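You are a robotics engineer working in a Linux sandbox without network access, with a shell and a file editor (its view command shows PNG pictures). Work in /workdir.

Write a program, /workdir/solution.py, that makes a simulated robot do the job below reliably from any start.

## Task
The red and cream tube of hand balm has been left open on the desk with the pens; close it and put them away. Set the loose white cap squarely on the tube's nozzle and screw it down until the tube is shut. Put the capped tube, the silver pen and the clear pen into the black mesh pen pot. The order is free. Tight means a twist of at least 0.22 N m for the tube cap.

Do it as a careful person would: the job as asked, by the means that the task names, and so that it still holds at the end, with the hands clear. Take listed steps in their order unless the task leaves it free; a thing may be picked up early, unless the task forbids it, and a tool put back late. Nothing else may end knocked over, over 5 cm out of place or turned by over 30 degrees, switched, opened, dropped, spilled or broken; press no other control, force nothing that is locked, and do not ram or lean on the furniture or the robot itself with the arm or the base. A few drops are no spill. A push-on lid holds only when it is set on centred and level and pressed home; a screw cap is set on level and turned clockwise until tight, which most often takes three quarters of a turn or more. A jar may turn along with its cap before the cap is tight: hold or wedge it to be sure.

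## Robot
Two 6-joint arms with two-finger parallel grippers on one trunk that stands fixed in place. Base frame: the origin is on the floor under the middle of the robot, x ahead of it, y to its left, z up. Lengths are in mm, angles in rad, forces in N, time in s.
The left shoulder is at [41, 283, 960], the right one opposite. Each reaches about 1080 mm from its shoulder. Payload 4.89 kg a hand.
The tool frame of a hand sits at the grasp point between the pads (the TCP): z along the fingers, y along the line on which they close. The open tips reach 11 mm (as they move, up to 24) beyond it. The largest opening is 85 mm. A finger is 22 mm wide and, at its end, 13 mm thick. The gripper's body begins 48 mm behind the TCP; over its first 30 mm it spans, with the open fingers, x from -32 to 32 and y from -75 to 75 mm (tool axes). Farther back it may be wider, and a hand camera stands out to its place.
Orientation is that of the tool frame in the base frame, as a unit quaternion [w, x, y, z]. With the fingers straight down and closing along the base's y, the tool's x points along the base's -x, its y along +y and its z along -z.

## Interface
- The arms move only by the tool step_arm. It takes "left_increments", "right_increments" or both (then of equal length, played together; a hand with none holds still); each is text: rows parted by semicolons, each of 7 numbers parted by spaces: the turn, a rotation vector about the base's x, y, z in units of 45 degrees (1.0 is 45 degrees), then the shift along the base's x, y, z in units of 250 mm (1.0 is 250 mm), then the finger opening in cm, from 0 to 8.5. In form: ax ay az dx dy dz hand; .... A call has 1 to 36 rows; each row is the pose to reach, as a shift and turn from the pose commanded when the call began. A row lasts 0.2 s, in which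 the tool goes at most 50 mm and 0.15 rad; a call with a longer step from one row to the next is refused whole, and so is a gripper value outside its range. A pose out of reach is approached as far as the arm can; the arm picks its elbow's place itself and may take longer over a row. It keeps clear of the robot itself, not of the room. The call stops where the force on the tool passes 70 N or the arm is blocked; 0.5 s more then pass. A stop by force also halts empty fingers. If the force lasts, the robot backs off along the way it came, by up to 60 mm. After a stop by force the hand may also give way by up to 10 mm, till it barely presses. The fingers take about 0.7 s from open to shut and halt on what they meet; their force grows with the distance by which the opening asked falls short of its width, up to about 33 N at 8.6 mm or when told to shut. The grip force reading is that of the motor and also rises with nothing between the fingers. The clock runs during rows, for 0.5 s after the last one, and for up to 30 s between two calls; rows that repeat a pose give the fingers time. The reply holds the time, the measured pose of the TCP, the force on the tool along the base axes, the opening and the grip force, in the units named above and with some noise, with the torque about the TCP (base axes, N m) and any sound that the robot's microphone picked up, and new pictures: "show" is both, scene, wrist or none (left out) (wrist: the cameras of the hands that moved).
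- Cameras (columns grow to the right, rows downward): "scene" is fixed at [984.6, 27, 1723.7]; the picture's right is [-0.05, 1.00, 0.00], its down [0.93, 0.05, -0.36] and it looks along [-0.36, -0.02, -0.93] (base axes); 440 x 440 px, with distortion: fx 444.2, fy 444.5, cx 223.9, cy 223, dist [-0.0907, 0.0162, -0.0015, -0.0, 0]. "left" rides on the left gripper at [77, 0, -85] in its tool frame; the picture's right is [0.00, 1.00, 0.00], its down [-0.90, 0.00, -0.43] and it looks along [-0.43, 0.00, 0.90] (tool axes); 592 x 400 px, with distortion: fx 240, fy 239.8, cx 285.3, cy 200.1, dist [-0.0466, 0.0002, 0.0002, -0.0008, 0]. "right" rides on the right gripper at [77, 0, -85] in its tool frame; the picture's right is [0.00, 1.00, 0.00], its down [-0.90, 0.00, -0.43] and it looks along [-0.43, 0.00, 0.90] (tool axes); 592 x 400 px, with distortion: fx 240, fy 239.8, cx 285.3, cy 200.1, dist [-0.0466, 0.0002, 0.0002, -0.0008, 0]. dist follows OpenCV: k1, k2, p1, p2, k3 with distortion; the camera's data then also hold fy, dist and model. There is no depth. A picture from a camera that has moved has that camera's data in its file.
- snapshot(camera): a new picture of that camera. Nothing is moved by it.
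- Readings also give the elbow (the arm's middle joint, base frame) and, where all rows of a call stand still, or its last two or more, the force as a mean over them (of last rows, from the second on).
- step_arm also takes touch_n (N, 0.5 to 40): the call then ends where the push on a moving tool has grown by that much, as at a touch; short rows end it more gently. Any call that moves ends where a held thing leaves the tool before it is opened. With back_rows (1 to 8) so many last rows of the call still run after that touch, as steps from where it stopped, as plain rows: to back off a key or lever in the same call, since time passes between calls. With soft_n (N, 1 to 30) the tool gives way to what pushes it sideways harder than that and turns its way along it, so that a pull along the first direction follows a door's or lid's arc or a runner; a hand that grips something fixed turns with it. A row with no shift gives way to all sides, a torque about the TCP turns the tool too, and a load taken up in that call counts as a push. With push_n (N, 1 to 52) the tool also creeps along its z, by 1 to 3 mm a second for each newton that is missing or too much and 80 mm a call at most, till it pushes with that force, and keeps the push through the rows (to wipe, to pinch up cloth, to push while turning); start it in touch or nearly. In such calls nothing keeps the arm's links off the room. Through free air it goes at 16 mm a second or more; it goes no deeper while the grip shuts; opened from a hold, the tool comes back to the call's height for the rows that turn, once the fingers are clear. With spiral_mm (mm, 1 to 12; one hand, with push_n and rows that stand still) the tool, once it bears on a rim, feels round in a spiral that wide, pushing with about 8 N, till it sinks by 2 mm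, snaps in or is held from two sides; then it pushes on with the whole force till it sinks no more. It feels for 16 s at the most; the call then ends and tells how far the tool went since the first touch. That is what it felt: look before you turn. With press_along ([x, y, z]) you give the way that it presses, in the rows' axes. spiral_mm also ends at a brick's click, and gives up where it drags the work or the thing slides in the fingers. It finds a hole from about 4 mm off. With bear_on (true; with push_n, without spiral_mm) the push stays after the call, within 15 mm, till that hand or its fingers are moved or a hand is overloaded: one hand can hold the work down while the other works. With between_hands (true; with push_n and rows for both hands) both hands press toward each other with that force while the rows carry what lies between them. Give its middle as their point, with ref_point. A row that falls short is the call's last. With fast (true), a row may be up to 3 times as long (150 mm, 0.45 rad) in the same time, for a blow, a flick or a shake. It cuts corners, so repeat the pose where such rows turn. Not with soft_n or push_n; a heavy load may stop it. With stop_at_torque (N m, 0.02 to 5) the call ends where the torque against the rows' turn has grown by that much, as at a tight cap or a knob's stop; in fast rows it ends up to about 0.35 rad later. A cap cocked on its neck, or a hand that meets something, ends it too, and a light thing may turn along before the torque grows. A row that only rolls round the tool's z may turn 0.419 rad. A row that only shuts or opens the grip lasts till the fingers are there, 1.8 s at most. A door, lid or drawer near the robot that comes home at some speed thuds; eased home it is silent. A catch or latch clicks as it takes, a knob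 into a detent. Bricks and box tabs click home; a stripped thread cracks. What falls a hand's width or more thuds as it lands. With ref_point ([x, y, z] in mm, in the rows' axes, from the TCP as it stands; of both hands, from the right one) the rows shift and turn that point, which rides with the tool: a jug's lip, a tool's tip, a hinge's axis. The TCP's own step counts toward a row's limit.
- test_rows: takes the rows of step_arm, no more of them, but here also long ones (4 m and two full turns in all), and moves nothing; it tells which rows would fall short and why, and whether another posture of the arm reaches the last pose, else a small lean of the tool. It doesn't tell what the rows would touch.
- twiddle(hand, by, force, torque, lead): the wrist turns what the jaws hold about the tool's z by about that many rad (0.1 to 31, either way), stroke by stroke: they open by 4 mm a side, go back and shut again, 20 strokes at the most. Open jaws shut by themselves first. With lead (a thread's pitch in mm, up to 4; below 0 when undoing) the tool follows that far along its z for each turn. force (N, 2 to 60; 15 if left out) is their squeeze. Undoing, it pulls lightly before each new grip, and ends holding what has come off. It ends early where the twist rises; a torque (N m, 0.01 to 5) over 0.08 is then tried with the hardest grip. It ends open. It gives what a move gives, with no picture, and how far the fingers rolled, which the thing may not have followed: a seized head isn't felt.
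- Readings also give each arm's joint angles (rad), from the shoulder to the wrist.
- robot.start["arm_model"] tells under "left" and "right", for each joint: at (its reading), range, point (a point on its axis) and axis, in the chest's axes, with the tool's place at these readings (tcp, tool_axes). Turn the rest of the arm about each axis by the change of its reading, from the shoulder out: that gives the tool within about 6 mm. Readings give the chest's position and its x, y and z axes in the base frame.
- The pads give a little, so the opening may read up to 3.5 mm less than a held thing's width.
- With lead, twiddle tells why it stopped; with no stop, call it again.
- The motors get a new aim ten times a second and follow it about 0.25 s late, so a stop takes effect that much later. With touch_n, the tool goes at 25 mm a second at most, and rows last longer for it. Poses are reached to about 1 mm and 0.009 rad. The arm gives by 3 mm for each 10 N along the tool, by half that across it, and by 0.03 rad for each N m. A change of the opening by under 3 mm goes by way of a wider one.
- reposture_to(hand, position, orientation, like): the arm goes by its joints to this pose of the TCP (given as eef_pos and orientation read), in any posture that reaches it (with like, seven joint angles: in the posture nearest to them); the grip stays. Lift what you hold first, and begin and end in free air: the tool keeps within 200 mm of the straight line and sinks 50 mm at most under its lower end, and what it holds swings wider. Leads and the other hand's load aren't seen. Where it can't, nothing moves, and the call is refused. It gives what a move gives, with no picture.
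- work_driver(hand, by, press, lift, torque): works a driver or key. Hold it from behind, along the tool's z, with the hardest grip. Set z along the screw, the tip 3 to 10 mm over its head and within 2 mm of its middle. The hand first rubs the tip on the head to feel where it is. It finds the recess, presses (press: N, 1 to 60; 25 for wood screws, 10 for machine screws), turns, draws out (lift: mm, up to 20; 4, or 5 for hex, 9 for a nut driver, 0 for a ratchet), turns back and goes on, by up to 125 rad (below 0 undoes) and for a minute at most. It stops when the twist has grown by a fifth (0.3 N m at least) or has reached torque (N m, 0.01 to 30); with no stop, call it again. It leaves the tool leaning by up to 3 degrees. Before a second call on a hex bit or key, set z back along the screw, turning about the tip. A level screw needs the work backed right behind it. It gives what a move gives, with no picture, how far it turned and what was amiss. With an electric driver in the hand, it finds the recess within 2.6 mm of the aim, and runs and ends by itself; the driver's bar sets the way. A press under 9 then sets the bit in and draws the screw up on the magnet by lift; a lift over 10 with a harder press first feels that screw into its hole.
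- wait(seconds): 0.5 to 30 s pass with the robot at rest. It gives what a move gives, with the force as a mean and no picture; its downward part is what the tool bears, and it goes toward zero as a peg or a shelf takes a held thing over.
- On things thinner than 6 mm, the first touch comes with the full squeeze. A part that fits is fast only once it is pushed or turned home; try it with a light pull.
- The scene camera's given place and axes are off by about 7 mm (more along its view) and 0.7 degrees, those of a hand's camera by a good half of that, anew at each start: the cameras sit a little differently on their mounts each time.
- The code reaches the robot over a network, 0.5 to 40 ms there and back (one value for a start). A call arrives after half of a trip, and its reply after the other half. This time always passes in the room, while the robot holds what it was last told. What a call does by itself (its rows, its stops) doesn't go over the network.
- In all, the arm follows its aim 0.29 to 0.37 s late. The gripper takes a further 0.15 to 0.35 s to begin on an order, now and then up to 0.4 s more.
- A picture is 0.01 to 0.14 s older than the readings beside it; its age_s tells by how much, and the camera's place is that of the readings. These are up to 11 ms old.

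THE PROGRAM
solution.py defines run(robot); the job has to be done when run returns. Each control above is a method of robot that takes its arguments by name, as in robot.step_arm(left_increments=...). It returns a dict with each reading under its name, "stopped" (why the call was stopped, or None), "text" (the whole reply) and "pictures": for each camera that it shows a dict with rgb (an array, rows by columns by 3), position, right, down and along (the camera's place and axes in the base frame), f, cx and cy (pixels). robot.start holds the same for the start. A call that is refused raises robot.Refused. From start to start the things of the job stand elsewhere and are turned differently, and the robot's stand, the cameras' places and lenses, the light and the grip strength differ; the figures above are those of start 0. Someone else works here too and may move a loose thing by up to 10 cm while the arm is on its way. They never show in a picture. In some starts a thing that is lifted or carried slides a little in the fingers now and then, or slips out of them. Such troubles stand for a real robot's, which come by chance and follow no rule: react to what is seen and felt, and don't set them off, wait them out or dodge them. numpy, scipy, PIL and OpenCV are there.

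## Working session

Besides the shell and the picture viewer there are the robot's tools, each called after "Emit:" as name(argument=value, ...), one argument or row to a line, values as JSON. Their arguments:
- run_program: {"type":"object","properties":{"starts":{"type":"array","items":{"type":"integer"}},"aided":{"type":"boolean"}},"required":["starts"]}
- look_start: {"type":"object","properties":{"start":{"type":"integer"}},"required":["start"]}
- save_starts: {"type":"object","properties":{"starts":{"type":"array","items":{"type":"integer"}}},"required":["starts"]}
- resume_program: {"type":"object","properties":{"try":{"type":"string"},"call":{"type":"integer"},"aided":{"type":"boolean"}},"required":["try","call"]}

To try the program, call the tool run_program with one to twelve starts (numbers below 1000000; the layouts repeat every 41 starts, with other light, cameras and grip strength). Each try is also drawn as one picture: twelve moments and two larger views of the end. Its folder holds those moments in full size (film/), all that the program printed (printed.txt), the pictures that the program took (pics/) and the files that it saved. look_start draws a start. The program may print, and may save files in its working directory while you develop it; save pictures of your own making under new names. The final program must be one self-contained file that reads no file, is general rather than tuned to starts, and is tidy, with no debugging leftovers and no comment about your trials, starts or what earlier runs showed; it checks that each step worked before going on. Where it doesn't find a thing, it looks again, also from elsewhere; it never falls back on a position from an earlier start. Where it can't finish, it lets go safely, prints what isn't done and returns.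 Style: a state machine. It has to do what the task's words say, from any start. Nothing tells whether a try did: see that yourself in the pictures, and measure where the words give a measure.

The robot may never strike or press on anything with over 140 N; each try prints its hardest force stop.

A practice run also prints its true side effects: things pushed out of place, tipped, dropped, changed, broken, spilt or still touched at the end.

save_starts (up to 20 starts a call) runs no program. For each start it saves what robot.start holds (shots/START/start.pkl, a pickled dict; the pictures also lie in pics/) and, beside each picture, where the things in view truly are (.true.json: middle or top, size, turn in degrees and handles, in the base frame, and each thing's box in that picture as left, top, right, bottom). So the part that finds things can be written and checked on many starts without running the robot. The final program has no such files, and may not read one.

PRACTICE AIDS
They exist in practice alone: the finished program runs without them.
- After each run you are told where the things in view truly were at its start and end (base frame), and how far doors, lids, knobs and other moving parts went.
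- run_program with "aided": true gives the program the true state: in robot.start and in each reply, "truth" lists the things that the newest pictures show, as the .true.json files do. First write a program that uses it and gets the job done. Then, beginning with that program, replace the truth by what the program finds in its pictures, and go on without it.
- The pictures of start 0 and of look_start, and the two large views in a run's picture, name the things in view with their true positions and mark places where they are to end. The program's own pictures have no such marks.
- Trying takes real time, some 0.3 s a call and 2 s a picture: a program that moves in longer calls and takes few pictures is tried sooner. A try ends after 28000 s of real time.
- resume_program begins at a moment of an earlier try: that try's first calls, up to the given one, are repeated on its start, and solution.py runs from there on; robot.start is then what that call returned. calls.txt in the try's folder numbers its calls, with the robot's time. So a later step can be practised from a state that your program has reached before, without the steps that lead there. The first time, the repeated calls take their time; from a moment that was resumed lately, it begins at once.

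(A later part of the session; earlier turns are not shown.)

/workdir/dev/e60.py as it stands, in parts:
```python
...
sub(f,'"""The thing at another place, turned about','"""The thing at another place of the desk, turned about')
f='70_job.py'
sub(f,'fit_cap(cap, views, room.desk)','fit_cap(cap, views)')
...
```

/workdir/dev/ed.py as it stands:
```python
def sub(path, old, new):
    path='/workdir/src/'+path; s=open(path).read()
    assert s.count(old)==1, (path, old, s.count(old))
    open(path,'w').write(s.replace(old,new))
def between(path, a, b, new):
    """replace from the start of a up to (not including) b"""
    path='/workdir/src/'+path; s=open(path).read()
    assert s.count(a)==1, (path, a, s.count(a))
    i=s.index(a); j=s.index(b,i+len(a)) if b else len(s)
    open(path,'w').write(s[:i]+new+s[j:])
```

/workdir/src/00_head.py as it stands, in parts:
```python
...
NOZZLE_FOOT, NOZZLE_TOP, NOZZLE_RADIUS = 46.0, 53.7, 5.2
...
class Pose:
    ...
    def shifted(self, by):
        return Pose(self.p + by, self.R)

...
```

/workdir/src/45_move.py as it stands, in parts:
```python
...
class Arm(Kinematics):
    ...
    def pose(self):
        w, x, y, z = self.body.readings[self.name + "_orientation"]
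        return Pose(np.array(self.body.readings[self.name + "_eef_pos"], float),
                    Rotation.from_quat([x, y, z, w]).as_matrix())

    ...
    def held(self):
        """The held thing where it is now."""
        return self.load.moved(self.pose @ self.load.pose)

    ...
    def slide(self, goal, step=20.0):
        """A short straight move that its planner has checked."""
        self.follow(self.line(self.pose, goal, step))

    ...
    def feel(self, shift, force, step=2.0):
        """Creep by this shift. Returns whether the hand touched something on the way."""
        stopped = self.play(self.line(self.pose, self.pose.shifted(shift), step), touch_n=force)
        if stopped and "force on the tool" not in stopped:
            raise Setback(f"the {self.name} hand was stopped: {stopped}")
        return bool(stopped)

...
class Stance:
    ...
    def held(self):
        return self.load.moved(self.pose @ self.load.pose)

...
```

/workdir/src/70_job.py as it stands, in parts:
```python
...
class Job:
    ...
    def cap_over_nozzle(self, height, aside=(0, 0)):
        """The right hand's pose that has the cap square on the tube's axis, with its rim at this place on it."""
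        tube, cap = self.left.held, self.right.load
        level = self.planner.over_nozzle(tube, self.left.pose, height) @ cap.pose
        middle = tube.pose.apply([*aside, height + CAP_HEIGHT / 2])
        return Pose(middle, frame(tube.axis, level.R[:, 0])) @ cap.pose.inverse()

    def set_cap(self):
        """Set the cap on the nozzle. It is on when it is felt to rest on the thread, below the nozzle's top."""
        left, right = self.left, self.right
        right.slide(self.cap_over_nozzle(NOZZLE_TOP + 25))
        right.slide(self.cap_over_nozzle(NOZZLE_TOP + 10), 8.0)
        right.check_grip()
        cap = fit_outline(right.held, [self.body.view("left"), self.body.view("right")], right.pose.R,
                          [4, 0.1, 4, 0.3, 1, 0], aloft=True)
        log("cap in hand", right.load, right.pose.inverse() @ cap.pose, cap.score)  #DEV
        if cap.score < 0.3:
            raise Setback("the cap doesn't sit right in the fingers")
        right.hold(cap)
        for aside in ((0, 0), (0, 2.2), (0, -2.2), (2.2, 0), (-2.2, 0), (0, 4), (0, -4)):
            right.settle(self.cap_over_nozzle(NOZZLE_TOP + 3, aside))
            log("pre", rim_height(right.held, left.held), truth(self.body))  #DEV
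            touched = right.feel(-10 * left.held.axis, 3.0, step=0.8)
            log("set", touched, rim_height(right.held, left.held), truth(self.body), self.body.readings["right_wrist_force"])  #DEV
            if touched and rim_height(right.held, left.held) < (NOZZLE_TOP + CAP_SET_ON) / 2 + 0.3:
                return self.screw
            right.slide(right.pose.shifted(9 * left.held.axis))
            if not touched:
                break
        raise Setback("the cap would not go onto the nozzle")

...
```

```bash
cd /workdir/dev; python3 - <<'EOF'
from ed import *
sub('70_job.py', "touched = right.feel(-10 * left.held.axis, 3.0, step=0.8)", "touched = right.feel(-13 * left.held.axis, 3.0, step=0.8)")
sub('70_job.py', """            right.slide(right.pose.shifted(9 * left.held.axis))
""", """            right.slide(right.pose.shifted((9 if touched else 16) * left.held.axis))
""")
EOF
cd /workdir; cat src/00_head.py src/10_view.py src/30_room.py | grep -v '#DEV'
```

```text
"""Cap the hand balm tube, then put it and both pens into the mesh pen pot.

The scene camera finds the things; the hand cameras, calibrated on the desk's grain, measure them from close by.
Every move is checked against a model of the arms and of the room before it is played. A state machine picks the
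next step from what is seen, so a thing that was moved or has slipped is simply found and taken again.
Lengths are in mm and angles in degrees; joint angles and rotation vectors are in rad.
"""
import contextlib
import functools
import itertools
from dataclasses import dataclass, replace

import cv2
import numpy as np
from scipy import ndimage
from scipy.optimize import least_squares
from scipy.spatial.distance import cdist
from scipy.spatial.transform import Rotation

X, Y, Z = np.eye(3)
DOWN = np.diag([-1.0, 1.0, -1.0])           # fingers straight down, hand camera on the robot's side

# The things of the job.
COUNT = {"tube": 1, "cap": 1, "pen": 2}
CAP_RADIUS, CAP_HEIGHT = 12.0, 15.0
POT_RADIUS, POT_HEIGHT, POT_FLOOR = 40.0, 98.0, 3.0
PEN_RADIUS, PEN_LENGTH = 4.5, 153.0
TUBE_SLOPE = 7.7                            # a lying tube rests on its seam and its shoulder
TUBE_TAIL, TUBE_SHOULDER = -43.0, 42.5      # along the tube's axis, from the middle of its body
TUBE_BANDS = (-32.3, -15.5, 15.0)           # red to cream, cream to red, red to cream
TUBE_LINE = 42.0                            # a dark line under the shoulder
NOZZLE_FOOT, NOZZLE_TOP, NOZZLE_RADIUS = 46.0, 53.7, 5.2
CAP_SET_ON, CAP_SHUT = 49.6, 46.2           # the cap's rim when it rests on the thread, and when it is shut
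PITCH = 3.2                                 # of the thread
SNUG, TIGHT = 0.1, 0.22                     # N m
DESK_HEIGHT = 750.0                         # a first guess; the survey measures it


class Setback(Exception):
    """A step did not go as planned; the state machine recovers and looks again."""


# ---------------------------------------------------------------------------------------------------- geometry

def unit(v):
    return np.asarray(v, float) / (np.linalg.norm(v, axis=-1, keepdims=True) + 1e-12)


def cross(a, b):
    return np.array([a[1] * b[2] - a[2] * b[1], a[2] * b[0] - a[0] * b[2], a[0] * b[1] - a[1] * b[0]])


def turn(axis, degrees):
    return Rotation.from_rotvec(unit(axis) * np.radians(degrees)).as_matrix()


def rotvec(R):
    return Rotation.from_matrix(R).as_rotvec()


def turned(a, b):
    """The angle between two orientations, in rad."""
    return np.arccos(np.clip(((a * b).sum() - 1) / 2, -1, 1))


def frame(z, x):
    """The axes, as columns, with this z and an x as near as possible to the given one."""
    z = unit(z)
    x = unit(x - z * (x @ z))
    return np.column_stack([x, cross(z, x), z])


def heading(degrees):
    return np.array([np.cos(np.radians(degrees)), np.sin(np.radians(degrees)), 0.0])


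def bearing(v):
    return np.degrees(np.arctan2(v[1], v[0]))


def angle_between(a, b):
    return np.degrees(np.arccos(np.clip(unit(a) @ unit(b), -1, 1)))


def flat_distance(a, b):
    return np.linalg.norm((np.asarray(a) - b)[..., :2], axis=-1)


def grid(origin, u, v, us, vs):
    """Points origin + a u + b v, with a along the rows and b along the columns."""
    return origin + np.multiply.outer(us, u)[:, None] + np.multiply.outer(vs, v)[None]


def circle(centre, axes, radius, count):
    a = np.linspace(0, 2 * np.pi, count, endpoint=False)
    return centre + radius * (np.outer(np.cos(a), axes[:, 0]) + np.outer(np.sin(a), axes[:, 1]))


@dataclass(eq=False)
class Pose:
    p: np.ndarray
    R: np.ndarray

    def __matmul__(self, other):
        return Pose(self.p + self.R @ other.p, self.R @ other.R)

    def inverse(self):
        return Pose(-self.R.T @ self.p, self.R.T)

    def apply(self, points):
        return self.p + np.asarray(points, float) @ self.R.T

    def shifted(self, by):
        return Pose(self.p + by, self.R)

    def nudged(self, x):
        """Shifted by x[:3] along its own axes and turned by x[3:] (degrees) about them."""
        return self @ Pose(np.array(x[:3], float), Rotation.from_rotvec(np.radians(x[3:])).as_matrix())

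    @property
    def z(self):
        return self.R[:, 2]


# ---------------------------------------------------------------------------------------------------- pictures

class View:
    """A picture with its camera's pose, put right by the mount error (shift and turn in the camera's axes)."""
    FAR = 5000.0

    def __init__(self, picture, mount=np.zeros(6)):
        axes = frame(np.array(picture["along"], float), np.array(picture["right"], float))
        self.given = Pose(np.array(picture["position"], float), axes)
        self.pose = self.given.nudged(mount)
        self.K = np.array([[picture["f"], 0, picture["cx"]], [0, picture.get("fy", picture["f"]), picture["cy"]],
                           [0, 0, 1]], float)
        self.dist = np.array(picture.get("dist", np.zeros(5)), float)
        rgb = np.asarray(picture["rgb"], np.float32)
        self.rgb = rgb * (45.0 / np.median(rgb[..., 1])) ** 0.5
        self.cover = np.full(rgb.shape[:2], 2 * self.FAR, np.float32)       # the depth of what blocks the view

    def hide(self, solids=(), balls=()):
        """Mark what is covered by convex solids, given by their corners, and by spheres."""
        discs = [circle(ball[:3], frame(ball[:3] - self.pose.p, self.pose.R[:, 0]), ball[3], 12) for ball in balls]
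        for corners in [*solids, *discs]:
            depth = self.depth(corners).min()
            if depth > 10:
                hull = cv2.convexHull(np.int32(np.round(self.project(corners))))
                self.cover = np.minimum(self.cover, cv2.fillConvexPoly(self.cover.copy(), hull, depth))

    def depth(self, points):
        return (points - self.pose.p) @ self.pose.z

    def project(self, points):
        q = (np.asarray(points, float) - self.pose.p) @ self.pose.R
        depth = np.maximum(q[..., 2], 1e-3)
        x, y = np.clip(q[..., 0] / depth, -1.9, 1.9), np.clip(q[..., 1] / depth, -1.9, 1.9)
        k1, k2, p1, p2, k3 = self.dist
        r = np.minimum(x * x + y * y, 3.6)
        gain = 1 + r * (k1 + r * (k2 + r * k3))
        u = x * gain + 2 * p1 * x * y + p2 * (r + 2 * x * x)
        v = y * gain + p1 * (r + 2 * y * y) + 2 * p2 * x * y
        return np.stack([self.K[0, 0] * u + self.K[0, 2], self.K[1, 1] * v + self.K[1, 2]], -1)

    def rays(self, pixels):
        """Directions in the camera's own axes."""
        flat = cv2.undistortPoints(np.asarray(pixels, float).reshape(-1, 1, 2), self.K, self.dist).reshape(-1, 2)
        return np.column_stack([flat, np.ones(len(flat))])

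    def colours(self, pixels, depth=FAR):
        """The colours at a 2-D array of pixels, and where the view is free down to that depth."""
        u, v = pixels[..., 0].astype(np.float32), pixels[..., 1].astype(np.float32)
        seen = cv2.remap(self.cover, u, v, cv2.INTER_NEAREST, borderValue=0) > depth
        return cv2.remap(self.rgb, u, v, cv2.INTER_LINEAR, borderMode=cv2.BORDER_REPLICATE), seen

    def sample(self, points):
        return self.colours(self.project(points))


def log_colours(rgb):
    return np.moveaxis(np.log(rgb + 8.0), -1, 0)


def lightness(rgb):
    """High on white and cream, low on wood, red and black."""
    _, g, b = log_colours(rgb)
    return (g + b) / 2


def greyness(rgb):
    """Near 0 on white, grey and black, well under 0 on wood."""
    r, _, b = log_colours(rgb)
    return b - r


def crimson(rgb):
    """High on the tube's red, near 0 on wood and on grey."""
    r, g, b = log_colours(rgb)
    return r + b - 2 * g


def meet_plane(pose, rays, height):
    d = rays @ pose.R.T
    return pose.p + d * ((height - pose.p[2]) / d[:, 2])[:, None]


def grain(view, points, scale):
    """The desk's fine texture at these points as an 8-bit picture, and where it is well inside the view."""
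    rgb, seen = view.sample(points)
    level = cv2.GaussianBlur(np.log(rgb.sum(-1) + 20), (0, 0), scale)
    detail = level - cv2.GaussianBlur(level, (0, 0), 7)
    detail /= np.sqrt(cv2.GaussianBlur(detail ** 2, (0, 0), 10)) + 0.02
    return np.clip(128 + 60 * detail, 0, 255).astype(np.uint8), ndimage.binary_erosion(seen, iterations=12)


def match_grain(a, b, points, scale=1.2):
    """Rays of views a and b that meet at the same spots of the desk; points is a grid on its surface."""
    (first, inside_a), (second, inside_b) = grain(a, points, scale), grain(b, points, scale)
    inside = (inside_a & inside_b).astype(np.uint8)
    corners = cv2.goodFeaturesToTrack(first, 250, 0.02, 9, mask=inside, blockSize=9)
    if corners is None:
        return np.zeros((0, 3)), np.zeros((0, 3))
    there, found, _ = cv2.calcOpticalFlowPyrLK(first, second, corners, None, winSize=(25, 25), maxLevel=2)
    back, _, _ = cv2.calcOpticalFlowPyrLK(second, first, there, None, winSize=(25, 25), maxLevel=2)
    good = (found.ravel() == 1) & (np.linalg.norm(back - corners, axis=-1).ravel() < 0.4)
    if not good.any():
        return np.zeros((0, 3)), np.zeros((0, 3))
    du, dv = points[0, 1] - points[0, 0], points[1, 0] - points[0, 0]
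    spots = [points[0, 0] + np.outer(c[good, 0, 0], du) + np.outer(c[good, 0, 1], dv) for c in (corners, there)]
    return a.rays(a.project(spots[0])), b.rays(b.project(spots[1]))


def calibrate(views, hands, centre, height):
    """The mount errors of the hand cameras and the desk's height that make all views agree on the desk's grain.

    hands[i] is 0 or 1 and tells which camera took views[i]. Returns the two mounts, the height and the misfit.
    """
    x = np.r_[np.zeros(12), height]
    spread = np.r_[np.tile([4, 4, 4, 0.4, 0.4, 0.4], 2), 30]
    for softness in (1.5, 0.5, 0.35):
        points = grid(np.r_[centre[:2], x[12]], X, Y, np.arange(-170, 190.0), np.arange(-260, 260.0))
        pairs = [(i, j, *match_grain(views[i], views[j], points))
                 for i, j in itertools.combinations(range(len(views)), 2)
                 if hands[i] == hands[j] or j - i == hands.count(0)]

        def misfit(x):
            poses = [v.given.nudged(x[6 * h:6 * h + 6]) for v, h in zip(views, hands)]
            gaps = [(meet_plane(poses[i], a, x[12]) - meet_plane(poses[j], b, x[12]))[:, :2].ravel()
                    for i, j, a, b in pairs]
            return np.concatenate(gaps + [0.5 * (x - np.r_[np.zeros(12), height]) / spread])

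        fit = least_squares(misfit, x, loss="cauchy", f_scale=softness, x_scale=spread, max_nfev=25)
        x = fit.x
        for view, hand in zip(views, hands):
            view.pose = view.given.nudged(x[6 * hand:6 * hand + 6])
    return x[:6], x[6:12], x[12], np.median(np.abs(fit.fun))


def align_scene(scene, views, centre):
    """The scene camera's mount error, from the desk's grain as the calibrated hand views show it."""
    mount, spread = np.zeros(6), np.array([7, 7, 12, 0.7, 0.7, 0.7])
    points = grid(centre, X, Y, np.arange(-190, 220.0, 1.6), np.arange(-330, 330.0, 1.6))
    for softness in (3.0, 1.0, 0.7):
        pairs = [(view, *match_grain(scene, view, points, scale=1.6)) for view in views]
        rays = np.vstack([a for _, a, _ in pairs])
        spots = np.vstack([meet_plane(view.pose, b, centre[2]) for view, _, b in pairs])

        def misfit(x):
            return np.r_[(meet_plane(scene.given.nudged(x), rays, centre[2]) - spots)[:, :2].ravel(), x / spread]

        mount = least_squares(misfit, mount, loss="cauchy", f_scale=softness, x_scale=spread, max_nfev=25).x
        scene.pose = scene.given.nudged(mount)
    return mount


# ---------------------------------------------------------------------------------------------------- the room

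@dataclass(eq=False)
class Thing:
    """A thing of the job. The z of its pose runs to the nozzle, the pen's button, the cap's top or the pot's rim."""
    kind: str
    pose: Pose
    level: float = 0.0          # the height of what it lies on, or last lay on
    length: float = 0.0         # pens only
    capped: bool = False        # the tube only
    score: float = 0.0          # how well the picture matched

    @property
    def p(self):
        return self.pose.p

    @property
    def axis(self):
        return self.pose.z

    @property
    def lies(self):
        return abs(self.axis[2]) < 0.5

    @property
    def upright(self):
        return self.axis[2] > 0.5

    def at(self, along):
        return self.p + np.multiply.outer(along, self.axis)

    def under(self, along=0.0):
        return np.r_[self.at(along)[:2], self.level]

    def moved(self, pose):
        return replace(self, pose=pose)

    def balls(self):
        """Spheres (x, y, z, radius) that cover the thing."""
        if self.kind == "pen":
            return spheres(self.at(np.linspace(-0.5, 0.5, 21) * self.length), PEN_RADIUS + 1)
        if self.kind == "cap":
            return spheres(self.at([0.0]), CAP_RADIUS + 2)
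        if self.kind == "pot":
            wall = [circle(self.at(h), self.pose.R, POT_RADIUS - 6, 16) for h in np.linspace(8, POT_HEIGHT - 6, 7)]
            return spheres(np.vstack(wall), 8.0)
        along = np.linspace(TUBE_TAIL + 3, TUBE_SHOULDER + 6, 10)
        width, depth = tube_section(along)
        radius = np.maximum(depth, 4)
        side = np.outer(width - radius, self.pose.R[:, 0])
        return np.vstack([spheres(self.at(along) + k * side, radius) for k in (-1, 0, 1)])


def spheres(centres, radius):
    return np.column_stack([centres, np.broadcast_to(radius, len(centres))])


def tube_section(along):
    """Half the width and half the thickness of the tube's body at this place on its axis."""
    ends = [TUBE_TAIL, TUBE_SHOULDER]
    return np.interp(along, ends, [18.0, 11.5]), np.interp(along, ends, [1.0, 11.5])


def lying(kind, place, yaw, level, **details):
    """A thing that lies on this level with its axis toward this bearing."""
    height = {"pen": PEN_RADIUS, "tube": 6.3, "cap": CAP_RADIUS}[kind]
    slope = np.radians(TUBE_SLOPE if kind == "tube" else 0)
    axes = frame(heading(yaw) * np.cos(slope) + Z * np.sin(slope), heading(yaw + 90))
    return Thing(kind, Pose(np.r_[place[:2], level + height], axes), level, **details)


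def cap_on(tube):
    """The cap as it sits on the shut tube."""
    return Thing("cap", tube.pose.shifted((CAP_SHUT + CAP_HEIGHT / 2) * tube.axis), tube.level)


def rim_height(cap, tube):
    """Where the cap's rim is on the tube's axis."""
    return (cap.at(-CAP_HEIGHT / 2) - tube.p) @ tube.axis


def standing(kind, place, level):
    return Thing(kind, Pose(np.r_[place[:2], level + {"cap": CAP_HEIGHT / 2, "pot": 0}[kind]], np.eye(3)), level)


class Room:
    """The furniture, placed by the desk's origin (on its front edge), and the things last seen on the desk."""

    # Boxes: middle (x, y), yaw, size (x, y), bottom and top, all from the desk's origin.
    FURNITURE = np.array([
        [400, 0, 0, 800, 1800, -60, 0],         # desk top
        [152, -403, 32, 326, 216, 0, 20],       # closed laptop
        [155, 583, 43, 286, 384, 0, 22],        # open laptop
        [385, -179, -10, 180, 200, 0, 3],       # mouse pad
        [382, -160, 15, 115, 70, 0, 40],        # mouse
        [455, 12, 0, 120, 190, 0, 50],          # audio interface
        [351, 220, 0, 82, 82, 0, 8],            # note pad
        [440, 315, 0, 130, 270, 0, 15],         # hub and cables
        [330, 435, 0, 116, 100, 0, 15],         # plugs
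        [271, 694, 43, 90, 380, 0, 260],        # the open laptop's screen
        [600, 0, 0, 376, 1800, 60, 155],        # shelf
        [600, 0, 0, 290, 1800, 0, 520],         # monitor
        [399, -376, -22, 230, 180, 110, 520],   # loudspeaker
    ], float)
    FLAT = slice(1, 7)          # what hides the wood, and so tells where the desk is
    BEDS = [1, 3]               # what a thing can be picked up from

    def __init__(self, origin):
        self.origin = np.array(origin, float)
        self.things = []            # on the desk
        self.stowed = []            # in the pot
        self.phantoms = []          # seen from afar, but not from close by
        self.pot = None
        self.wary = True            # the cap and the open tube are carried round the pot, not over it

    @property
    def desk(self):
        return self.origin[2]

    def update(self, old, new):
        """Put a thing on the desk in the place of another; either may be None. The pot takes along what is in it."""
        if (old or new).kind != "pot":
            self.things = [thing for thing in self.things if thing is not old] + ([new] if new else [])
        elif new:
            self.stowed = [thing.moved(thing.pose.shifted(new.p - self.pot.p)) for thing in self.stowed]
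            self.pot = new

    def take(self, thing):
        """A hand has this thing; so it is not in the pot, if it was thought to be."""
        self.update(thing, None)
        self.phantoms = []
        alike = [other for other in self.stowed if other.kind == thing.kind]
        if len(alike) >= COUNT[thing.kind]:
            self.stowed = [other for other in self.stowed if other is not alike[-1]]

    @contextlib.contextmanager
    def supposing(self, old, new):
        before = self.things, self.stowed, self.pot
        self.update(old, new)
        try:
            yield
        finally:
            self.things, self.stowed, self.pot = before

    def find(self, kind):
        return [thing for thing in self.things if thing.kind == kind]

    def missing(self):
        """The kinds of things that are not all accounted for."""
        kinds = [thing.kind for thing in self.things + self.stowed]
        kinds += ["cap"] * any(thing.capped for thing in self.things + self.stowed)
        return [kind for kind, count in COUNT.items() if kinds.count(kind) < count]

    def pot_hull(self):
        """Corners of a solid that covers the pot and whatever may stick out of it."""
        rings = [(0, POT_RADIUS), (POT_HEIGHT, POT_RADIUS + 2)]
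        rings += [(PEN_LENGTH + 8, POT_RADIUS + 25)] * any(thing.kind == "pen" for thing in self.stowed)
        return np.vstack([circle(self.pot.at(height), np.eye(3), radius, 16) for height, radius in rings])

    @staticmethod
    def box_distances(points, boxes):
        """Signed distances from points, given from the desk's origin, to each of the boxes (last axis)."""
        x, y, yaw, size_x, size_y, bottom, top = boxes.T
        dx, dy, z = points[..., :1] - x, points[..., 1:2] - y, points[..., 2:3]
        c, s = np.cos(np.radians(yaw)), np.sin(np.radians(yaw))
        gaps = np.stack([np.abs(c * dx + s * dy) - size_x / 2, np.abs(c * dy - s * dx) - size_y / 2,
                         np.maximum(bottom - z, z - top)])
        return np.linalg.norm(np.maximum(gaps, 0), axis=0) + np.minimum(gaps.max(0), 0)

    def from_clutter(self, points, but=()):
        """How far these places on the desk are from the clutter that stands on it."""
        local = (np.asarray(points, float) - self.origin) * [1, 1, 0] + Z
        return self.box_distances(local, np.delete(self.FURNITURE, [0, *but], 0)).min(-1)

    def level(self, points):
        """The height on which a thing lies at these places: that of the desk, or of flat clutter."""
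        local, beds = (np.asarray(points, float) - self.origin) * [1, 1, 0] + Z, self.FURNITURE[self.BEDS]
        return self.desk + ((self.box_distances(local, beds) < 0) * beds[:, 6]).max(-1)

    def from_edge(self, points):
        return np.asarray(points)[..., 0] - self.origin[0]

    def from_loss(self, points):
        """How far these places are from where a fallen thing is lost: the floor, the clutter, the desk's back."""
        inside = self.from_edge(points)
        return np.minimum.reduce([inside, 370 - inside, self.from_clutter(points, self.BEDS[1:]) + 45])

    def pot_distance(self, points, height=POT_HEIGHT):
        side, top = flat_distance(points, self.pot.p) - POT_RADIUS - 1, points[..., 2] - self.desk - height
        return np.hypot(np.maximum(side, 0), np.maximum(top, 0)) + np.minimum(np.maximum(side, top), 0)

    def clearance(self, balls, but=(), others=np.zeros((0, 4))):
        """The least gap from these spheres to the furniture, to the things (except `but`) and to other spheres."""
        points, radii = balls[:, :3], balls[:, 3]
        gaps = self.box_distances(points - self.origin, self.FURNITURE).min(-1)
        if self.pot and self.pot not in but:
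            gaps = np.minimum(gaps, self.pot_distance(points))
        others = np.vstack([others] + [thing.balls() for thing in self.things + self.stowed if thing not in but])
        reach = others[:, 3:] + radii.max() + 30
        near = others[((others[:, :3] > points.min(0) - reach) & (others[:, :3] < points.max(0) + reach)).all(1)]
        if len(near):
            gaps = np.minimum(gaps, (cdist(points, near[:, :3]) - near[:, 3]).min(1))
        return (gaps - radii).min()
```

```bash
cd /workdir/dev; python3 - <<'EOF'
from ed import *
sub('70_job.py', """            right.slide(right.pose.shifted((9 if touched else 16) * left.held.axis))
""", """            right.slide(self.cap_over_nozzle(NOZZLE_TOP + 9, aside))
""")
EOF
cd /workdir; cat src/40_arm.py <(sed -n 186,260p src/45_move.py) | grep -v '#DEV'
```

```text
# ---------------------------------------------------------------------------------------------------- the arms

CAMERA = np.array([77.0, 0.0, -85.0])       # in the tool's axes


def tip_reach(opening):
    """How far the fingertips stand out beyond the TCP."""
    return np.sqrt(57.0 ** 2 - (opening / 2 - 6) ** 2) - 32.8


def hand_boxes(opening):
    """Boxes (low and high corner, tool axes) that cover the fingers and the gripper's body."""
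    w, tip = opening / 2, tip_reach(opening)
    finger = [((-11, w, tip - 40), (11, w + 13, tip)), ((-18, w, tip - 70), (18, w + 36, tip - 38)),
              ((-12, 50, -50), (12, 75, -28))]
    mirrored = [((a[0], -b[1], a[2]), (b[0], -a[1], b[2])) for a, b in finger]
    return finger + mirrored + [((-32, -75, -85), (32, 75, -48))]


@functools.lru_cache(None)
def hand_balls(opening):
    """Points on the hand, its collar and its camera, as spheres without a radius."""
    parts = [circle(-back * Z, np.eye(3), 56.0, 24) for back in (81, 95, 109)]
    for low, high in hand_boxes(opening) + [((54, -20, -108), (100, 20, -62))]:
        steps = [np.linspace(a, b, int(np.ceil((b - a) / 14)) + 1) for a, b in zip(low, high)]
        points = np.array(list(itertools.product(*steps)))
        parts.append(points[((points == low) | (points == high)).any(1)])
    return spheres(np.vstack(parts), 0.0)


def carried(pose, balls):
    return spheres(pose.apply(balls[:, :3]), balls[:, 3])


class Kinematics:
    """One arm's joints. The right arm is the left one mirrored."""
    SHOULDER = np.array([60.0, 420.0, 960.0])
    UPPER, FORE, WRIST_1, WRIST_2, TOOL = 425.0, 392.0, 134.0, 100.0, 242.1
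    LOW = np.array([-2.9, -1.6, 0.15, -1.1, 0.17, -3.0])      # inside the limits, and off the singular poses
    HIGH = np.array([2.9, 1.9, 2.8, 4.7, 2.9, 3.0])

    def __init__(self, side):
        self.mirror = np.array([1.0, side, 1.0])
        self.shoulder = self.SHOULDER * self.mirror

    def mirrored(self, pose):
        return Pose(pose.p * self.mirror, pose.R * np.outer(self.mirror, self.mirror))

    @staticmethod
    def plane(swing):
        """The way out along the arm, and the axis of its shoulder, elbow and first wrist joint."""
        return np.array([np.cos(swing), -np.sin(swing), 0]), np.array([np.sin(swing), np.cos(swing), 0])

    def joints(self, pose, limits=True):
        """The joint angles that reach this pose, or None."""
        pose = self.mirrored(pose)
        x, z = pose.R[:, 0], pose.z
        wrist = pose.p - self.TOOL * z - self.SHOULDER
        swing = -np.arctan2(wrist[1], wrist[0]) - np.arcsin(min(self.WRIST_1 / np.hypot(*wrist[:2]), 1))
        out, side = self.plane(swing)
        pitch = np.arctan2(-z @ out, -z[2])
        link = out * np.cos(pitch) - Z * np.sin(pitch)
        far, high = (wrist - self.WRIST_2 * link) @ np.column_stack([out, Z])
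        cosine = (far ** 2 + high ** 2 - self.UPPER ** 2 - self.FORE ** 2) / (2 * self.UPPER * self.FORE)
        elbow = np.arccos(np.clip(cosine, -1, 1))
        lift = np.arctan2(far, high) - np.arctan2(self.FORE * np.sin(elbow), self.UPPER + self.FORE * np.cos(elbow))
        q = np.array([swing, lift, elbow, lift + elbow - pitch, np.arccos(np.clip(-z @ side, -1, 1)),
                      np.arctan2(x @ cross(z, link), -x @ link)])
        return q if not limits or ((q > self.LOW) & (q < self.HIGH)).all() else None

    def chain(self, q):
        """The elbow, the three wrist joints and the tool's pose."""
        out, side = self.plane(q[0])
        pitch = q[1] + q[2] - q[3]
        link = out * np.cos(pitch) - Z * np.sin(pitch)
        z = np.sin(q[4]) * (-out * np.sin(pitch) - Z * np.cos(pitch)) - np.cos(q[4]) * side
        x = np.sin(q[5]) * cross(z, link) - np.cos(q[5]) * link
        steps = [self.SHOULDER + self.UPPER * (out * np.sin(q[1]) + Z * np.cos(q[1])),
                 self.FORE * (out * np.sin(q[1] + q[2]) + Z * np.cos(q[1] + q[2])),
                 -self.WRIST_1 * side, self.WRIST_2 * link, self.TOOL * z]
        places = np.cumsum(steps, 0)
        return places[:4] * self.mirror, self.mirrored(Pose(places[4], np.column_stack([x, cross(z, x), z])))

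    def link_balls(self, q):
        """Spheres that cover the forearm, the wrist and the hand's housing."""
        (elbow, first, second, third), tool = self.chain(q)
        runs = [(elbow, first, 9, 55), (first + 0.1 * (first - second), second, 4, 58),
                (second + 0.2 * (second - third), third, 4, 54),
                (third - 20 * tool.z, tool.p - 105 * tool.z, 7, np.linspace(56, 49, 7))]
        return np.vstack([spheres(np.linspace(a, b, count), radius) for a, b, count, radius in runs])

    def line(self, a, b, step=26.0, spin=0.12):
        """Poses from a to b, one for each row: the TCP goes straight, and the tool turns as the joints would."""
        start, end = self.joints(a, limits=False), self.joints(b, limits=False)
        count = 1
        while True:
            poses = [a] + [Pose(a.p + t * (b.p - a.p), self.chain(start + t * (end - start))[1].R)
                           for t in np.arange(1, count) / count] + [b]
            need = max(max(np.linalg.norm(v.p - u.p) / step, turned(u.R, v.R) / spin)
                       for u, v in zip(poses, poses[1:]))
            if need <= 1:
                return poses[1:]
            count = max(count + 1, int(np.ceil(count * need)))




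@dataclass
class Stance:
    """An arm as it stands, or might stand."""
    arm: Arm
    pose: Pose
    opening: float
    load: Thing = None

    @property
    def held(self):
        return self.load.moved(self.pose @ self.load.pose)

    def shifted(self, by):
        return replace(self, pose=self.pose.shifted(by))

    def balls(self):
        parts = [self.arm.link_balls(self.arm.joints(self.pose, limits=False)),
                 carried(self.pose, hand_balls(round(min(self.opening, 85))))]
        return np.vstack(parts + ([carried(self.pose, self.load.balls())] if self.load else []))

    def gap(self, but=(), beside=np.zeros((0, 4))):
        """The least gap to the room (except the things in `but`) and to the spheres beside; -inf if out of reach.

        A load also has to stay inside the desk's edge, and the cap or the open tube off the pot, lest it slip.
        """
        if self.arm.joints(self.pose) is None:
            return -np.inf
        room = self.arm.body.room
        gap = room.clearance(self.balls(), but, beside)
        if self.load:
            place = self.pose.apply(self.load.p)
            gap = min(gap, room.from_edge(place) - 15)
            if room.wary and self.load.kind in ("cap", "tube") and not self.load.capped:
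                gap = min(gap, flat_distance(place, room.pot.p) - POT_RADIUS - 15)
        return gap


class Body:
    """The robot's controls, its newest readings and its cameras."""

    def __init__(self, robot):
        self.robot = robot
        self.readings = dict(robot.start)
        self.left, self.right = Arm(self, "left", 1), Arm(self, "right", -1)
        self.mounts = {camera: np.zeros(6) for camera in ("scene", "left", "right")}
        self.room = None

    def call(self, control, **arguments):
        try:
            reply = getattr(self.robot, control)(**arguments)
        except self.robot.Refused as refusal:
            raise Setback(f"{control} was refused: {refusal}") from refusal
        self.readings.update(reply)
        return reply

    def view(self, camera):
        """A new picture, with the parts of it marked that the arms cover."""
        view = View(self.call("snapshot", camera=camera)["pictures"][camera], self.mounts[camera])
        for arm in (self.left, self.right):
            solids = [arm.pose.apply(list(itertools.product(*zip(*box)))) for box in hand_boxes(arm.opening)]
            view.hide(solids, arm.link_balls(arm.joints(arm.pose, limits=False)))
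        return view
```

```bash
cd /workdir; cat src/50_find.py | grep -v '#DEV'
```

```text
# ---------------------------------------------------------------------------------------------------- finding

class Map:
    """A square of a picture, laid flat at some height and seen from above; rows run along x, columns along y."""

    def __init__(self, view, centre, half, step):
        self.step, self.eye = step, view.pose.p
        span = np.arange(-round(half / step), round(half / step) + 1) * step
        self.points = grid(np.array(centre, float), X, Y, span, span)
        self.rgb, self.seen = view.sample(self.points)

    def mean(self, values, along, across):
        """The mean over boxes of this size, which lie along the columns."""
        return cv2.blur(values, (self.cells(along), self.cells(across)))

    def filled(self, values):
        """The values, with their median where the room isn't seen."""
        return np.where(self.seen, values, np.median(values[self.seen]) if self.seen.any() else 0).astype(np.float32)

    def cells(self, length):
        return 2 * int(length / self.step / 2) + 1

    def ahead(self, values, along=0.0, across=0.0):
        return np.roll(values, (-round(across / self.step), -round(along / self.step)), (0, 1))

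    def disc(self, diameter):
        return cv2.getStructuringElement(cv2.MORPH_ELLIPSE, (self.cells(diameter),) * 2)

    def peaks(self, score, least):
        """The places where the score has a peak of at least this height, the highest first."""
        found = (score == ndimage.maximum_filter(score, self.cells(14))) & (score > least)
        return self.points[found][np.argsort(-score[found])]

    def sweep(self, layers, allowed, response, yaws):
        """The best score, place and bearing of a pattern that `response` looks for along the columns."""
        size, best = self.seen.shape, (-np.inf, None, None)
        stack = np.dstack([allowed, *layers]).astype(np.float32)
        for yaw in yaws:
            warp = cv2.getRotationMatrix2D(((size[0] - 1) / 2,) * 2, 90 - yaw, 1)
            inside, *turned_layers = cv2.split(cv2.warpAffine(stack, warp, size))
            score = np.where(inside > 0.5, response(*turned_layers), -np.inf)
            row, column = np.unravel_index(score.argmax(), size)
            if score[row, column] > best[0]:
                v, u = cv2.invertAffineTransform(warp) @ [column, row, 1]
                best = (float(score[row, column]), self.points[0, 0] + self.step * np.array([u, v, 0]), yaw)
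        return best


def find_desk(views, height):
    """The desk's origin: the shift of the furniture model that best explains where bare wood is seen."""
    step, votes = 3.0, 0.0
    points = grid(np.array([0, 0, height]), X, Y, np.arange(450, 1250, step), np.arange(-650, 650, step))
    for view in views:
        rgb, seen = view.sample(points)
        colour = greyness(rgb)
        wood = np.percentile(colour[seen & (np.abs(points[..., 1]) < 200) & (points[..., 0] > 750)], 30)
        votes = votes + seen * np.clip((wood + 0.3 - colour) / 0.15, -1, 1)
    model = grid(Z, X, Y, np.arange(-60, 400, step), np.arange(-450, 450, step))
    bare = (model[..., 0] > 0) & (Room.box_distances(model, Room.FURNITURE[Room.FLAT]).min(-1) > 0)
    match = cv2.matchTemplate(np.float32(votes), np.float32(2.0 * bare - 1), cv2.TM_CCORR)
    row, column = np.unravel_index(match.argmax(), match.shape)
    return points[row, column] - model[0, 0] * [1, 1, 0]


def best_of(things, least):
    return max((thing for thing in things if thing.score > least), key=lambda thing: thing.score, default=None)


def on_desk(room, top):
    """The places of a map where a loose thing can lie: on the bare desk or on flat clutter."""
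    local = top.points - room.origin
    return top.seen & (local[..., 0] > 0) & (local[..., 0] < 420) & (room.from_clutter(top.points, room.BEDS) > 4) \
        & (local[..., 1] > -420) & (local[..., 1] < 550)


def bedded(thing, view, room):
    """A thing that seemed to lie on the desk, raised along the line of sight onto any flat clutter under it."""
    level, sight = room.level(thing.p), view.pose.p - thing.p
    return replace(thing, pose=thing.pose.shifted(sight * (level - thing.level) / sight[2]), level=level)


def apart(top, known, gap):
    """The places of a map that are this far from where the known things show in it."""
    free, corner = np.ones(top.seen.shape, np.uint8), top.points[0, 0]
    for ball in itertools.chain(*(thing.balls() for thing in known)):
        place = top.eye + (ball[:3] - top.eye) * (corner - top.eye)[2] / (ball[:3] - top.eye)[2]
        row, column = np.round((place - corner)[:2] / top.step).astype(int)
        cv2.circle(free, (int(column), int(row)), round((ball[3] + gap) / top.step), 0, -1)
    return free > 0


def spot_tube(view, room, centre, half, step):
    """The lying tube, by its red band between two cream ones, and whether it has its cap on."""
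    top = Map(view, np.r_[centre[:2], room.desk + 12], half, step)

    def response(light, red):
        front, middle, rear = (top.ahead(top.mean(light, size, 14), at) for at, size in ((28, 20), (0, 22), (-24, 10)))
        beside = np.maximum(*(top.ahead(top.mean(light, 20, 6), 28, side) for side in (-19, 19)))
        band, seam = top.mean(red, 22, 16), top.ahead(top.mean(red, 6, 22), -38)
        cream = np.maximum(*(top.ahead(top.mean(red, 10, 14), at) for at in (28, -24)))
        return np.minimum.reduce([front - middle, rear - middle, 1.5 * (band - cream)]) \
            + 0.3 * np.minimum(front - beside, 1) + 0.5 * np.minimum(seam - cream, 1)

    score, place, yaw = top.sweep([lightness(top.rgb), crimson(top.rgb)], on_desk(room, top), response,
                                  range(0, 360, 8))
    if score < 0.6:
        return None
    tube = fit_on_desk(bedded(lying("tube", place, yaw, room.desk), view, room), [view])
    if measure_rim(tube, [view]):
        tube = fit_on_desk(replace(tube, capped=True), [view])
    return tube if tube.score > 0.5 else None


def whiteness(view, cap):
    """How much lighter than its surroundings the lightest part of the cap is, less any tint."""
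    rings = np.array([circle(cap.p, view.pose.R, radius, 16) for radius in (3, 6, 9, 11, 19, 21)])
    rgb = view.sample(rings)[0]
    inside = rgb[:4].reshape(-1, 3)
    lightest = inside[np.argsort(lightness(inside))[-12:]].mean(0)
    return lightness(lightest) - np.median(lightness(rgb[4:])) - 2 * np.ptp(log_colours(lightest))


def spot_cap(view, room, centre, half, step, known):
    """The cap: a white patch or ring of its size and outline that isn't part of a known thing."""
    top = Map(view, np.r_[centre[:2], room.desk + 11], half, step)
    white = top.filled(np.log(top.rgb.min(-1) + 8) + greyness(top.rgb))
    patch = cv2.morphologyEx(white, cv2.MORPH_OPEN, top.disc(13))
    score = cv2.GaussianBlur(patch - cv2.morphologyEx(patch, cv2.MORPH_OPEN, top.disc(44)), (0, 0), 5 / step)
    for place in top.peaks(score * (on_desk(room, top) & apart(top, known, 7)), 0.3)[:6]:
        cap = fit_on_desk(bedded(standing("cap", place, room.desk), view, room), [view])
        if whiteness(view, cap) > 0.4:
            cap = cap if cap.score > 0.9 else fit_cap(cap, [view])
            if cap.score > 0.72:
                return cap
    return None


def tones(rgb, gap=1):
    """Greyness and lightness, with dark lines of up to so many rows, such as a pen's clip, filled in."""
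    return np.dstack([greyness(rgb), cv2.morphologyEx(lightness(rgb), cv2.MORPH_CLOSE, np.ones((gap, 1)))])


def contrasts(line, *flanks):
    """By how much the tones of a line differ from each flank's as a pen's do: greyer than wood, lighter than grey."""
    weight = np.where(np.minimum(*flanks)[..., 0] > -0.2, 1.0, 0.25)
    return [(line - flank)[..., 0] + weight * (line - flank)[..., 1] for flank in flanks]


def spot_pens(view, room, centre, half, step, known):
    """Pens, as straight ridges that stand out from both their flanks; which end is which is left open.

    A faint or partly hidden ridge, or one on the clutter, only counts while a pen is unaccounted for.
    """
    top = Map(view, np.r_[centre[:2], room.desk + PEN_RADIUS], half, step)
    allowed, pens = on_desk(room, top), []

    def response(grey, light, usable):
        line = top.mean(np.dstack([grey, light]), 6, 5)
        ridge = np.minimum(*contrasts(line, top.ahead(line, 0, -9), top.ahead(line, 0, 9)))
        return top.mean(np.clip(ridge, -0.1, 0.45) * usable, 130, 0)

    listed = len(room.find("pen"))
    for count in range(listed, 2):
        missed = count + sum(thing.kind == "pen" for thing in room.stowed) < 2
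        usable = allowed & apart(top, [*known, *pens], 3) & (missed or room.from_clutter(top.points) > 8)
        score, place, yaw = top.sweep([tones(top.rgb), usable], allowed, response, range(0, 180, 4))
        if score < (0.17 if missed else 0.33):
            break
        pens.append(bedded(lying("pen", place, yaw, room.desk, length=PEN_LENGTH, score=score), view, room))
    return pens


def spot_things(view, room, centre, half):
    """The loose things in a picture that the room doesn't list yet."""
    found = [] if room.find("tube") else [spot_tube(view, room, centre, half, 2.5)]
    known = room.things + room.phantoms + [thing for thing in found if thing]
    if not any(thing.capped or thing.kind == "cap" for thing in known + room.stowed if thing not in room.phantoms):
        found.append(spot_cap(view, room, centre, half, 2.0, known))
    found = [thing for thing in found if thing]
    return found + spot_pens(view, room, centre, half, 2.5, known + found)


def spot_pot(view, room, centre, half, step=2.5):
    """The pot: of the places with a grey floor under a grey ring, the one where its outline fits best."""
    floor, rim = (Map(view, np.r_[centre[:2], room.desk + h], half, step) for h in (POT_FLOOR, POT_HEIGHT))
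    radius = np.hypot(*np.mgrid[-50:50.1:step, -50:50.1:step])
    score = 0.0
    for top, inner, outer in ((floor, (0, 37), (43, 49)), (rim, (37, 41), (43, 48))):
        inside, outside = (np.float32((radius >= a) & (radius <= b)) for a, b in (inner, outer))
        score = score + cv2.filter2D(top.filled(greyness(top.rgb)), -1, inside / inside.sum() - outside / outside.sum())
    score = score * (room.from_clutter(floor.points) > 30) * (room.from_edge(floor.points) > 10)
    pots = [standing("pot", place, room.desk) for place in floor.peaks(score, 0.2)[:5]] + [room.pot]
    return best_of([fit_on_desk(fit_on_desk(pot, [view]), [view]) for pot in pots if pot], 0.55)


def shows_more(before, after):
    """Whether the second of two maps of the pot has light things in it that the first has not."""
    gain = lightness(after.rgb) - cv2.dilate(lightness(before.rgb), np.ones((3, 3)))
    return ((gain > 0.3) * after.disc(len(gain) * after.step - 1)).sum() * after.step ** 2 > 30
```

```bash
cd /workdir; cat src/55_fit.py | grep -v '#DEV'
```

```text
# ---------------------------------------------------------------------------------------------------- measuring
#
# An outline is a list of (points, outward, colour): points in the thing's own axes that should lie on an edge in the
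# picture, the way out across that edge, and a measure of colour that falls that way.

STRIP = 0.5


def pale(rgb):
    return (rgb[..., 1] + rgb[..., 2]) / 2


def rosy(rgb):
    return rgb[..., 0] + rgb[..., 2] - 2 * rgb[..., 1]


def grey(rgb):
    return 1.5 * (rgb[..., 2] - rgb[..., 0])


def flanks(eye, along, section):
    """Where the sight from the eye grazes a body at these places on its z axis, and the way out there.

    section(along) gives the half axes of the body's elliptic section.
    """
    (width, depth), (next_width, next_depth) = section(along), section(along + 1)
    u, v, level = eye[0] / width, eye[1] / depth, np.ones((2, len(along)))
    for _ in range(5):
        angles = np.arctan2(v, u) + [[-1], [1]] * np.arccos(np.clip(level / np.hypot(u, v), -0.99, 0.99))
        c, s = np.cos(angles), np.sin(angles)
        taper = c * c * (next_width / width - 1) + s * s * (next_depth / depth - 1)
        level = (level + 1 + (eye[2] - along) * taper) / 2
    points = np.stack([width * c, depth * s, np.broadcast_to(along, c.shape)], -1).reshape(-1, 3)
    return points, unit(np.stack([c / width, s / depth, 0 * c], -1).reshape(-1, 3))


def end_edge(eye, height, radius, facing, count=28):
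    """The part of a cylinder's end that is seen against the background; facing is 1 for its top, -1 for its foot."""
    outward = circle(np.zeros(3), np.eye(3), 1.0, count)
    points = radius * outward + height * Z
    shown = (((eye - points) * outward).sum(1) > 0) != (facing * (eye[2] - height) > 0)
    return points[shown], outward[shown] + facing * Z


def cylinder_outline(eye, low, high, radius, colour, count=28):
    sides = flanks(eye, np.linspace(low + 1.5, high - 1.5, 5), lambda _: (radius, radius))
    ends = end_edge(eye, low, radius, -1, count), end_edge(eye, high, radius, 1, count)
    return [(*edge, colour) for edge in (sides, *ends)]


def tube_outline(eye, capped):
    (first, second, third), shoulder = TUBE_BANDS, TUBE_SHOULDER
    edges = []
    for low, high, colour in ((first, second, pale), (second, third, rosy), (third, shoulder, pale)):
        edges.append((*flanks(eye, np.arange(low + 2.5, high - 1, 3), tube_section), colour))
    for along, way in ((first, -1), (second, 1), (third, -1), (TUBE_LINE, 1)):
        width, depth = tube_section(along)
        outward = circle(np.zeros(3), np.eye(3), 1.0, 24)
        points = outward * [width, depth, 0] + along * Z
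        shown = (unit(eye - points) * unit(outward / [width, depth, 1])).sum(1) > 0.45
        edges.append((points[shown], np.tile(way * Z, (shown.sum(), 1)), pale))
    if capped:
        return edges
    points, outward = end_edge(eye, shoulder, 11.5, 1, 20)
    beside = np.abs(points @ cross(Z, unit(eye * [1, 1, 0]))) > NOZZLE_RADIUS + 1.5
    edges.append((points[beside], outward[beside], pale))
    if abs(unit(eye - NOZZLE_TOP * Z)[2]) < 0.65:
        edges += cylinder_outline(eye, NOZZLE_FOOT + 1, NOZZLE_TOP, NOZZLE_RADIUS, pale, 12)[::2]
    return edges


def outline(thing, eye):
    eye = thing.pose.inverse().apply(eye)
    if thing.kind == "tube":
        return tube_outline(eye, thing.capped)
    if thing.kind == "cap":
        return cylinder_outline(eye, -CAP_HEIGHT / 2, CAP_HEIGHT / 2, CAP_RADIUS, pale)
    return cylinder_outline(eye, 0.0, POT_HEIGHT, POT_RADIUS, grey, 60)


def seek_edges(thing, view, reach, aloft):
    """For each point of the outline that is in view: its normal in the picture, the edge found along that normal
    within reach (mm), the pixel's size there, and how clear the edge is (0 to 1).

    A thing aloft has an unknown background, which may be lighter than the thing or darker.
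    """
    found = []
    for local, outward, colour in outline(thing, view.pose.p):
        if not len(local):
            continue
        points, outward = thing.pose.apply(local), outward @ thing.pose.R.T
        sight = points - view.pose.p
        along = np.cross(np.cross(thing.axis, local @ thing.pose.R.T), sight)
        flank = np.abs(outward @ thing.axis) < 1e-6
        across = np.where(flank[:, None], outward, along * np.sign((along * outward).sum(1))[:, None])
        pixels, size = view.project(points), np.linalg.norm(sight, axis=1) / view.K[0, 0]
        normals = unit(view.project(points + 0.1 * unit(across)) - pixels)
        offsets = np.arange(-1, 1.001, 1 / 16) * (reach / size.mean() + 2)
        step = offsets[1] - offsets[0]
        rgb, seen = view.colours(pixels[:, None] + offsets[:, None] * normals[:, None], view.depth(points)[:, None])
        fall = -ndimage.gaussian_filter1d(colour(rgb), 0.7 / step, axis=1, order=1, mode="nearest") / step
        if aloft:
            fall = np.maximum(fall, -0.5 * fall)
        best = np.argmax((fall * (1 - 0.4 * (offsets / offsets[-1]) ** 2))[:, 1:-1], 1) + 1
        before, peak, after = (fall[np.arange(len(best)), best + k] for k in (-1, 0, 1))
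        bend = np.minimum(before + after - 2 * peak, -1e-6)
        offset = offsets[best] + step * np.clip(0.5 * (before - after) / bend, -1, 1)
        clear = np.clip((peak - 1.5) / 5, 0, 1)
        found.append(np.column_stack([local, normals, pixels + offset[:, None] * normals, size, clear])[seen[:, 16]])
    found = np.vstack(found)
    return found[:, :3], found[:, 3:5], found[:, 5:7], found[:, 7], found[:, 8]


def fit_outline(thing, views, axes, spread, aloft=False):
    """Move the thing until its outline lies on the edges in the views.

    `spread` tells how far it may be off: shifts along the given axes and turns about them, through its middle.
    The score of the result is the share of its outline that lies on clear edges.
    """
    pivot, steps = Pose(thing.p, axes), np.diag(spread)[np.flatnonzero(spread)]
    local, x, ones = pivot.inverse() @ thing.pose, np.zeros(len(steps)), np.eye(len(steps))
    for reach in (6.0, 3.0, 1.5, 1.2):
        edges = [seek_edges(thing, view, reach, aloft) for view in views]
        sizes, clear = (np.concatenate([edge[k] for edge in edges]) for k in (3, 4))
        if len(clear) < 8:
            return replace(thing, score=0.0)

        def gaps(x):
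            pose = pivot.nudged(x @ steps) @ local
            return sizes * np.concatenate([((view.project(pose.apply(points)) - found) * normals).sum(1)
                                           for view, (points, normals, found, _, _) in zip(views, edges)])

        first, change = gaps(x), 0 * x
        slopes = np.column_stack([(gaps(x + 0.01 * one) - first) / 0.01 for one in ones])
        for _ in range(8):                  # least squares, weighted anew each time against stray edges
            weighted = slopes.T * clear ** 2 / np.hypot(1, clear * (first + slopes @ change) * 4 / reach)
            pull = 1 / np.hypot(1, (x + change) * 4 / reach)
            change = -np.linalg.solve(weighted @ slopes + np.diag(pull), weighted @ first + pull * x)
        x = x + change
        thing = thing.moved(pivot.nudged(x @ steps) @ local)
    return replace(thing, score=float(np.mean(clear * (np.abs(gaps(x)) < 1.0 + 0.4 * sizes))))


def fit_on_desk(thing, views):
    """As fit_outline, for a thing that can only shift on the desk and turn on it."""
    return fit_outline(thing, views, np.eye(3), [10, 10, 0, 0, 0, 10 * thing.lies])


def measure_rim(tube, views, aloft=False):
    """Where the rim of the cap is on the tube's axis, or None if the tube has no cap on."""
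    cap = fit_outline(cap_on(tube), views, tube.pose.R, [1.5, 0, 3, 0, 0, 0], aloft)
    return rim_height(cap, tube) if cap.score > 0.5 and rim_height(cap, tube) > TUBE_SHOULDER else None


def fit_cap(cap, views):
    """The cap, standing or on its side, whichever fits best. Which end is open is left undecided."""
    ways = [standing("cap", cap.p, cap.level)] + [lying("cap", cap.p, yaw, cap.level) for yaw in range(0, 180, 30)]
    return fit_on_desk(max((fit_on_desk(way, views) for way in ways), key=lambda way: way.score), views)


def face_cap(cap, views):
    """The cap, turned end for end if need be, or None if no end is seen. Its mouth is a rim round a dark inside."""
    votes = []
    for view, facing in itertools.product(views, (1, -1)):
        eye, level = cap.pose.inverse().apply(view.pose.p), facing * CAP_HEIGHT / 2
        slant = facing * unit(eye - level * Z)[2]
        if slant > 0.3:
            rim = (end_edge(eye, level, 1.0, facing)[0] * [1, 1, 0])[None] * np.linspace(10, 12, 9)[:, None, None]
            inside = np.array([circle(np.zeros(3), np.eye(3), radius, 24) for radius in (3, 5, 7, 8)])
            rim, inside = (lightness(view.sample(cap.pose.apply(points + level * Z))[0]) for points in (rim, inside))
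            hollow = np.median(rim.max(0)) - np.percentile(inside, 25)
            votes.append(facing * slant * np.clip(0.17 - hollow, -0.17, 0.17))
    return cap.moved(cap.pose.nudged([0, 0, 0, 180 * (sum(votes) < 0), 0, 0])) if votes else None


def pen_strip(pen, view, side):
    """The picture along a pen's line in cells of STRIP mm, with the places along it and across it."""
    along, across = np.arange(-125, 125.01, STRIP), np.arange(-side, side + 0.01, STRIP)
    return *view.sample(grid(pen.p, pen.pose.R[:, 0], pen.axis, across, along)), along, across


def fit_pen_line(pen, view, side):
    """Shift the pen by up to `side` and turn it a little onto the ridge in the picture.

    The score of the result is the share of its visible length that lies on a ridge.
    """
    rgb, seen, along, across = pen_strip(pen, view, side + 18)
    line, flank = cv2.blur(tones(rgb, 11), (7, 15)), round(9 / STRIP)
    ridge = np.maximum(np.minimum(*contrasts(line, np.roll(line, flank, 0), np.roll(line, -flank, 0))), -0.1) * seen
    trials = np.array(list(itertools.product(np.arange(-side, side + 0.1, 0.5), np.linspace(-side, side, 25) / 100)))
    columns = np.flatnonzero(np.abs(along) < pen.length / 2 - 10)
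    rows = np.round((trials[:, :1] + trials[:, 1:] * along[columns] - across[0]) / STRIP).astype(int)
    best = np.argmax(ridge[rows, columns].mean(1) - 0.05 * np.abs(trials[:, 1]))
    shown = seen[rows[best], columns]
    score = (ridge[rows[best], columns][shown] > 0.12).mean() if shown.sum() * STRIP > 20 else 0.0
    offset, slope = trials[best][:, None] * pen.pose.R[:, 0]
    return lying("pen", pen.p + offset, bearing(pen.axis + slope), pen.level, length=pen.length, score=score)


def measure_pen(pen, view):
    """A pen's line and both its ends from close by, or None. Its button is at the end with the black clip."""
    pen = fit_pen_line(fit_pen_line(pen, view, 9.0), view, 3.0)
    rgb, seen, along, across = pen_strip(pen, view, 12.0)
    lanes = (tones(rgb, 11)[rows].mean(0) for rows in (np.abs(across) < 1.6, across < -8, across > 8))
    ridge, seen = np.maximum(*contrasts(*lanes)), seen[np.abs(across) < 5].all(0)
    level = max(np.median(ridge[np.abs(along) < 50]), 0.05)
    total = np.r_[0, np.cumsum(np.clip(ridge / level - 0.45, -0.45, 0.45) * seen)]
    runs = [(total[n:] - total[:-n], n) for n in range(round(138 / STRIP), round(166 / STRIP))]
    gains, count = max(runs, key=lambda run: run[0].max())
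    first = int(gains.argmax())
    if pen.score < 0.75 or not np.pad(seen, 8)[first:first + count + 16].all():
        return None
    value = cv2.blur(np.log(rgb.max(-1) + 8), (15, 1))
    shade = cv2.morphologyEx(value, cv2.MORPH_BLACKHAT, np.ones((13, 1))) - 0.5 * value
    shade = shade[np.abs(across) < 5.6, first:first + count].max(0)
    clip = slice(round(14 / STRIP), round(42 / STRIP))
    way = 1 if shade[::-1][clip].mean() > shade[clip].mean() else -1
    return lying("pen", pen.at(along[first:first + count].mean()), bearing(way * pen.axis), pen.level,
                 length=count * STRIP, score=pen.score)
```

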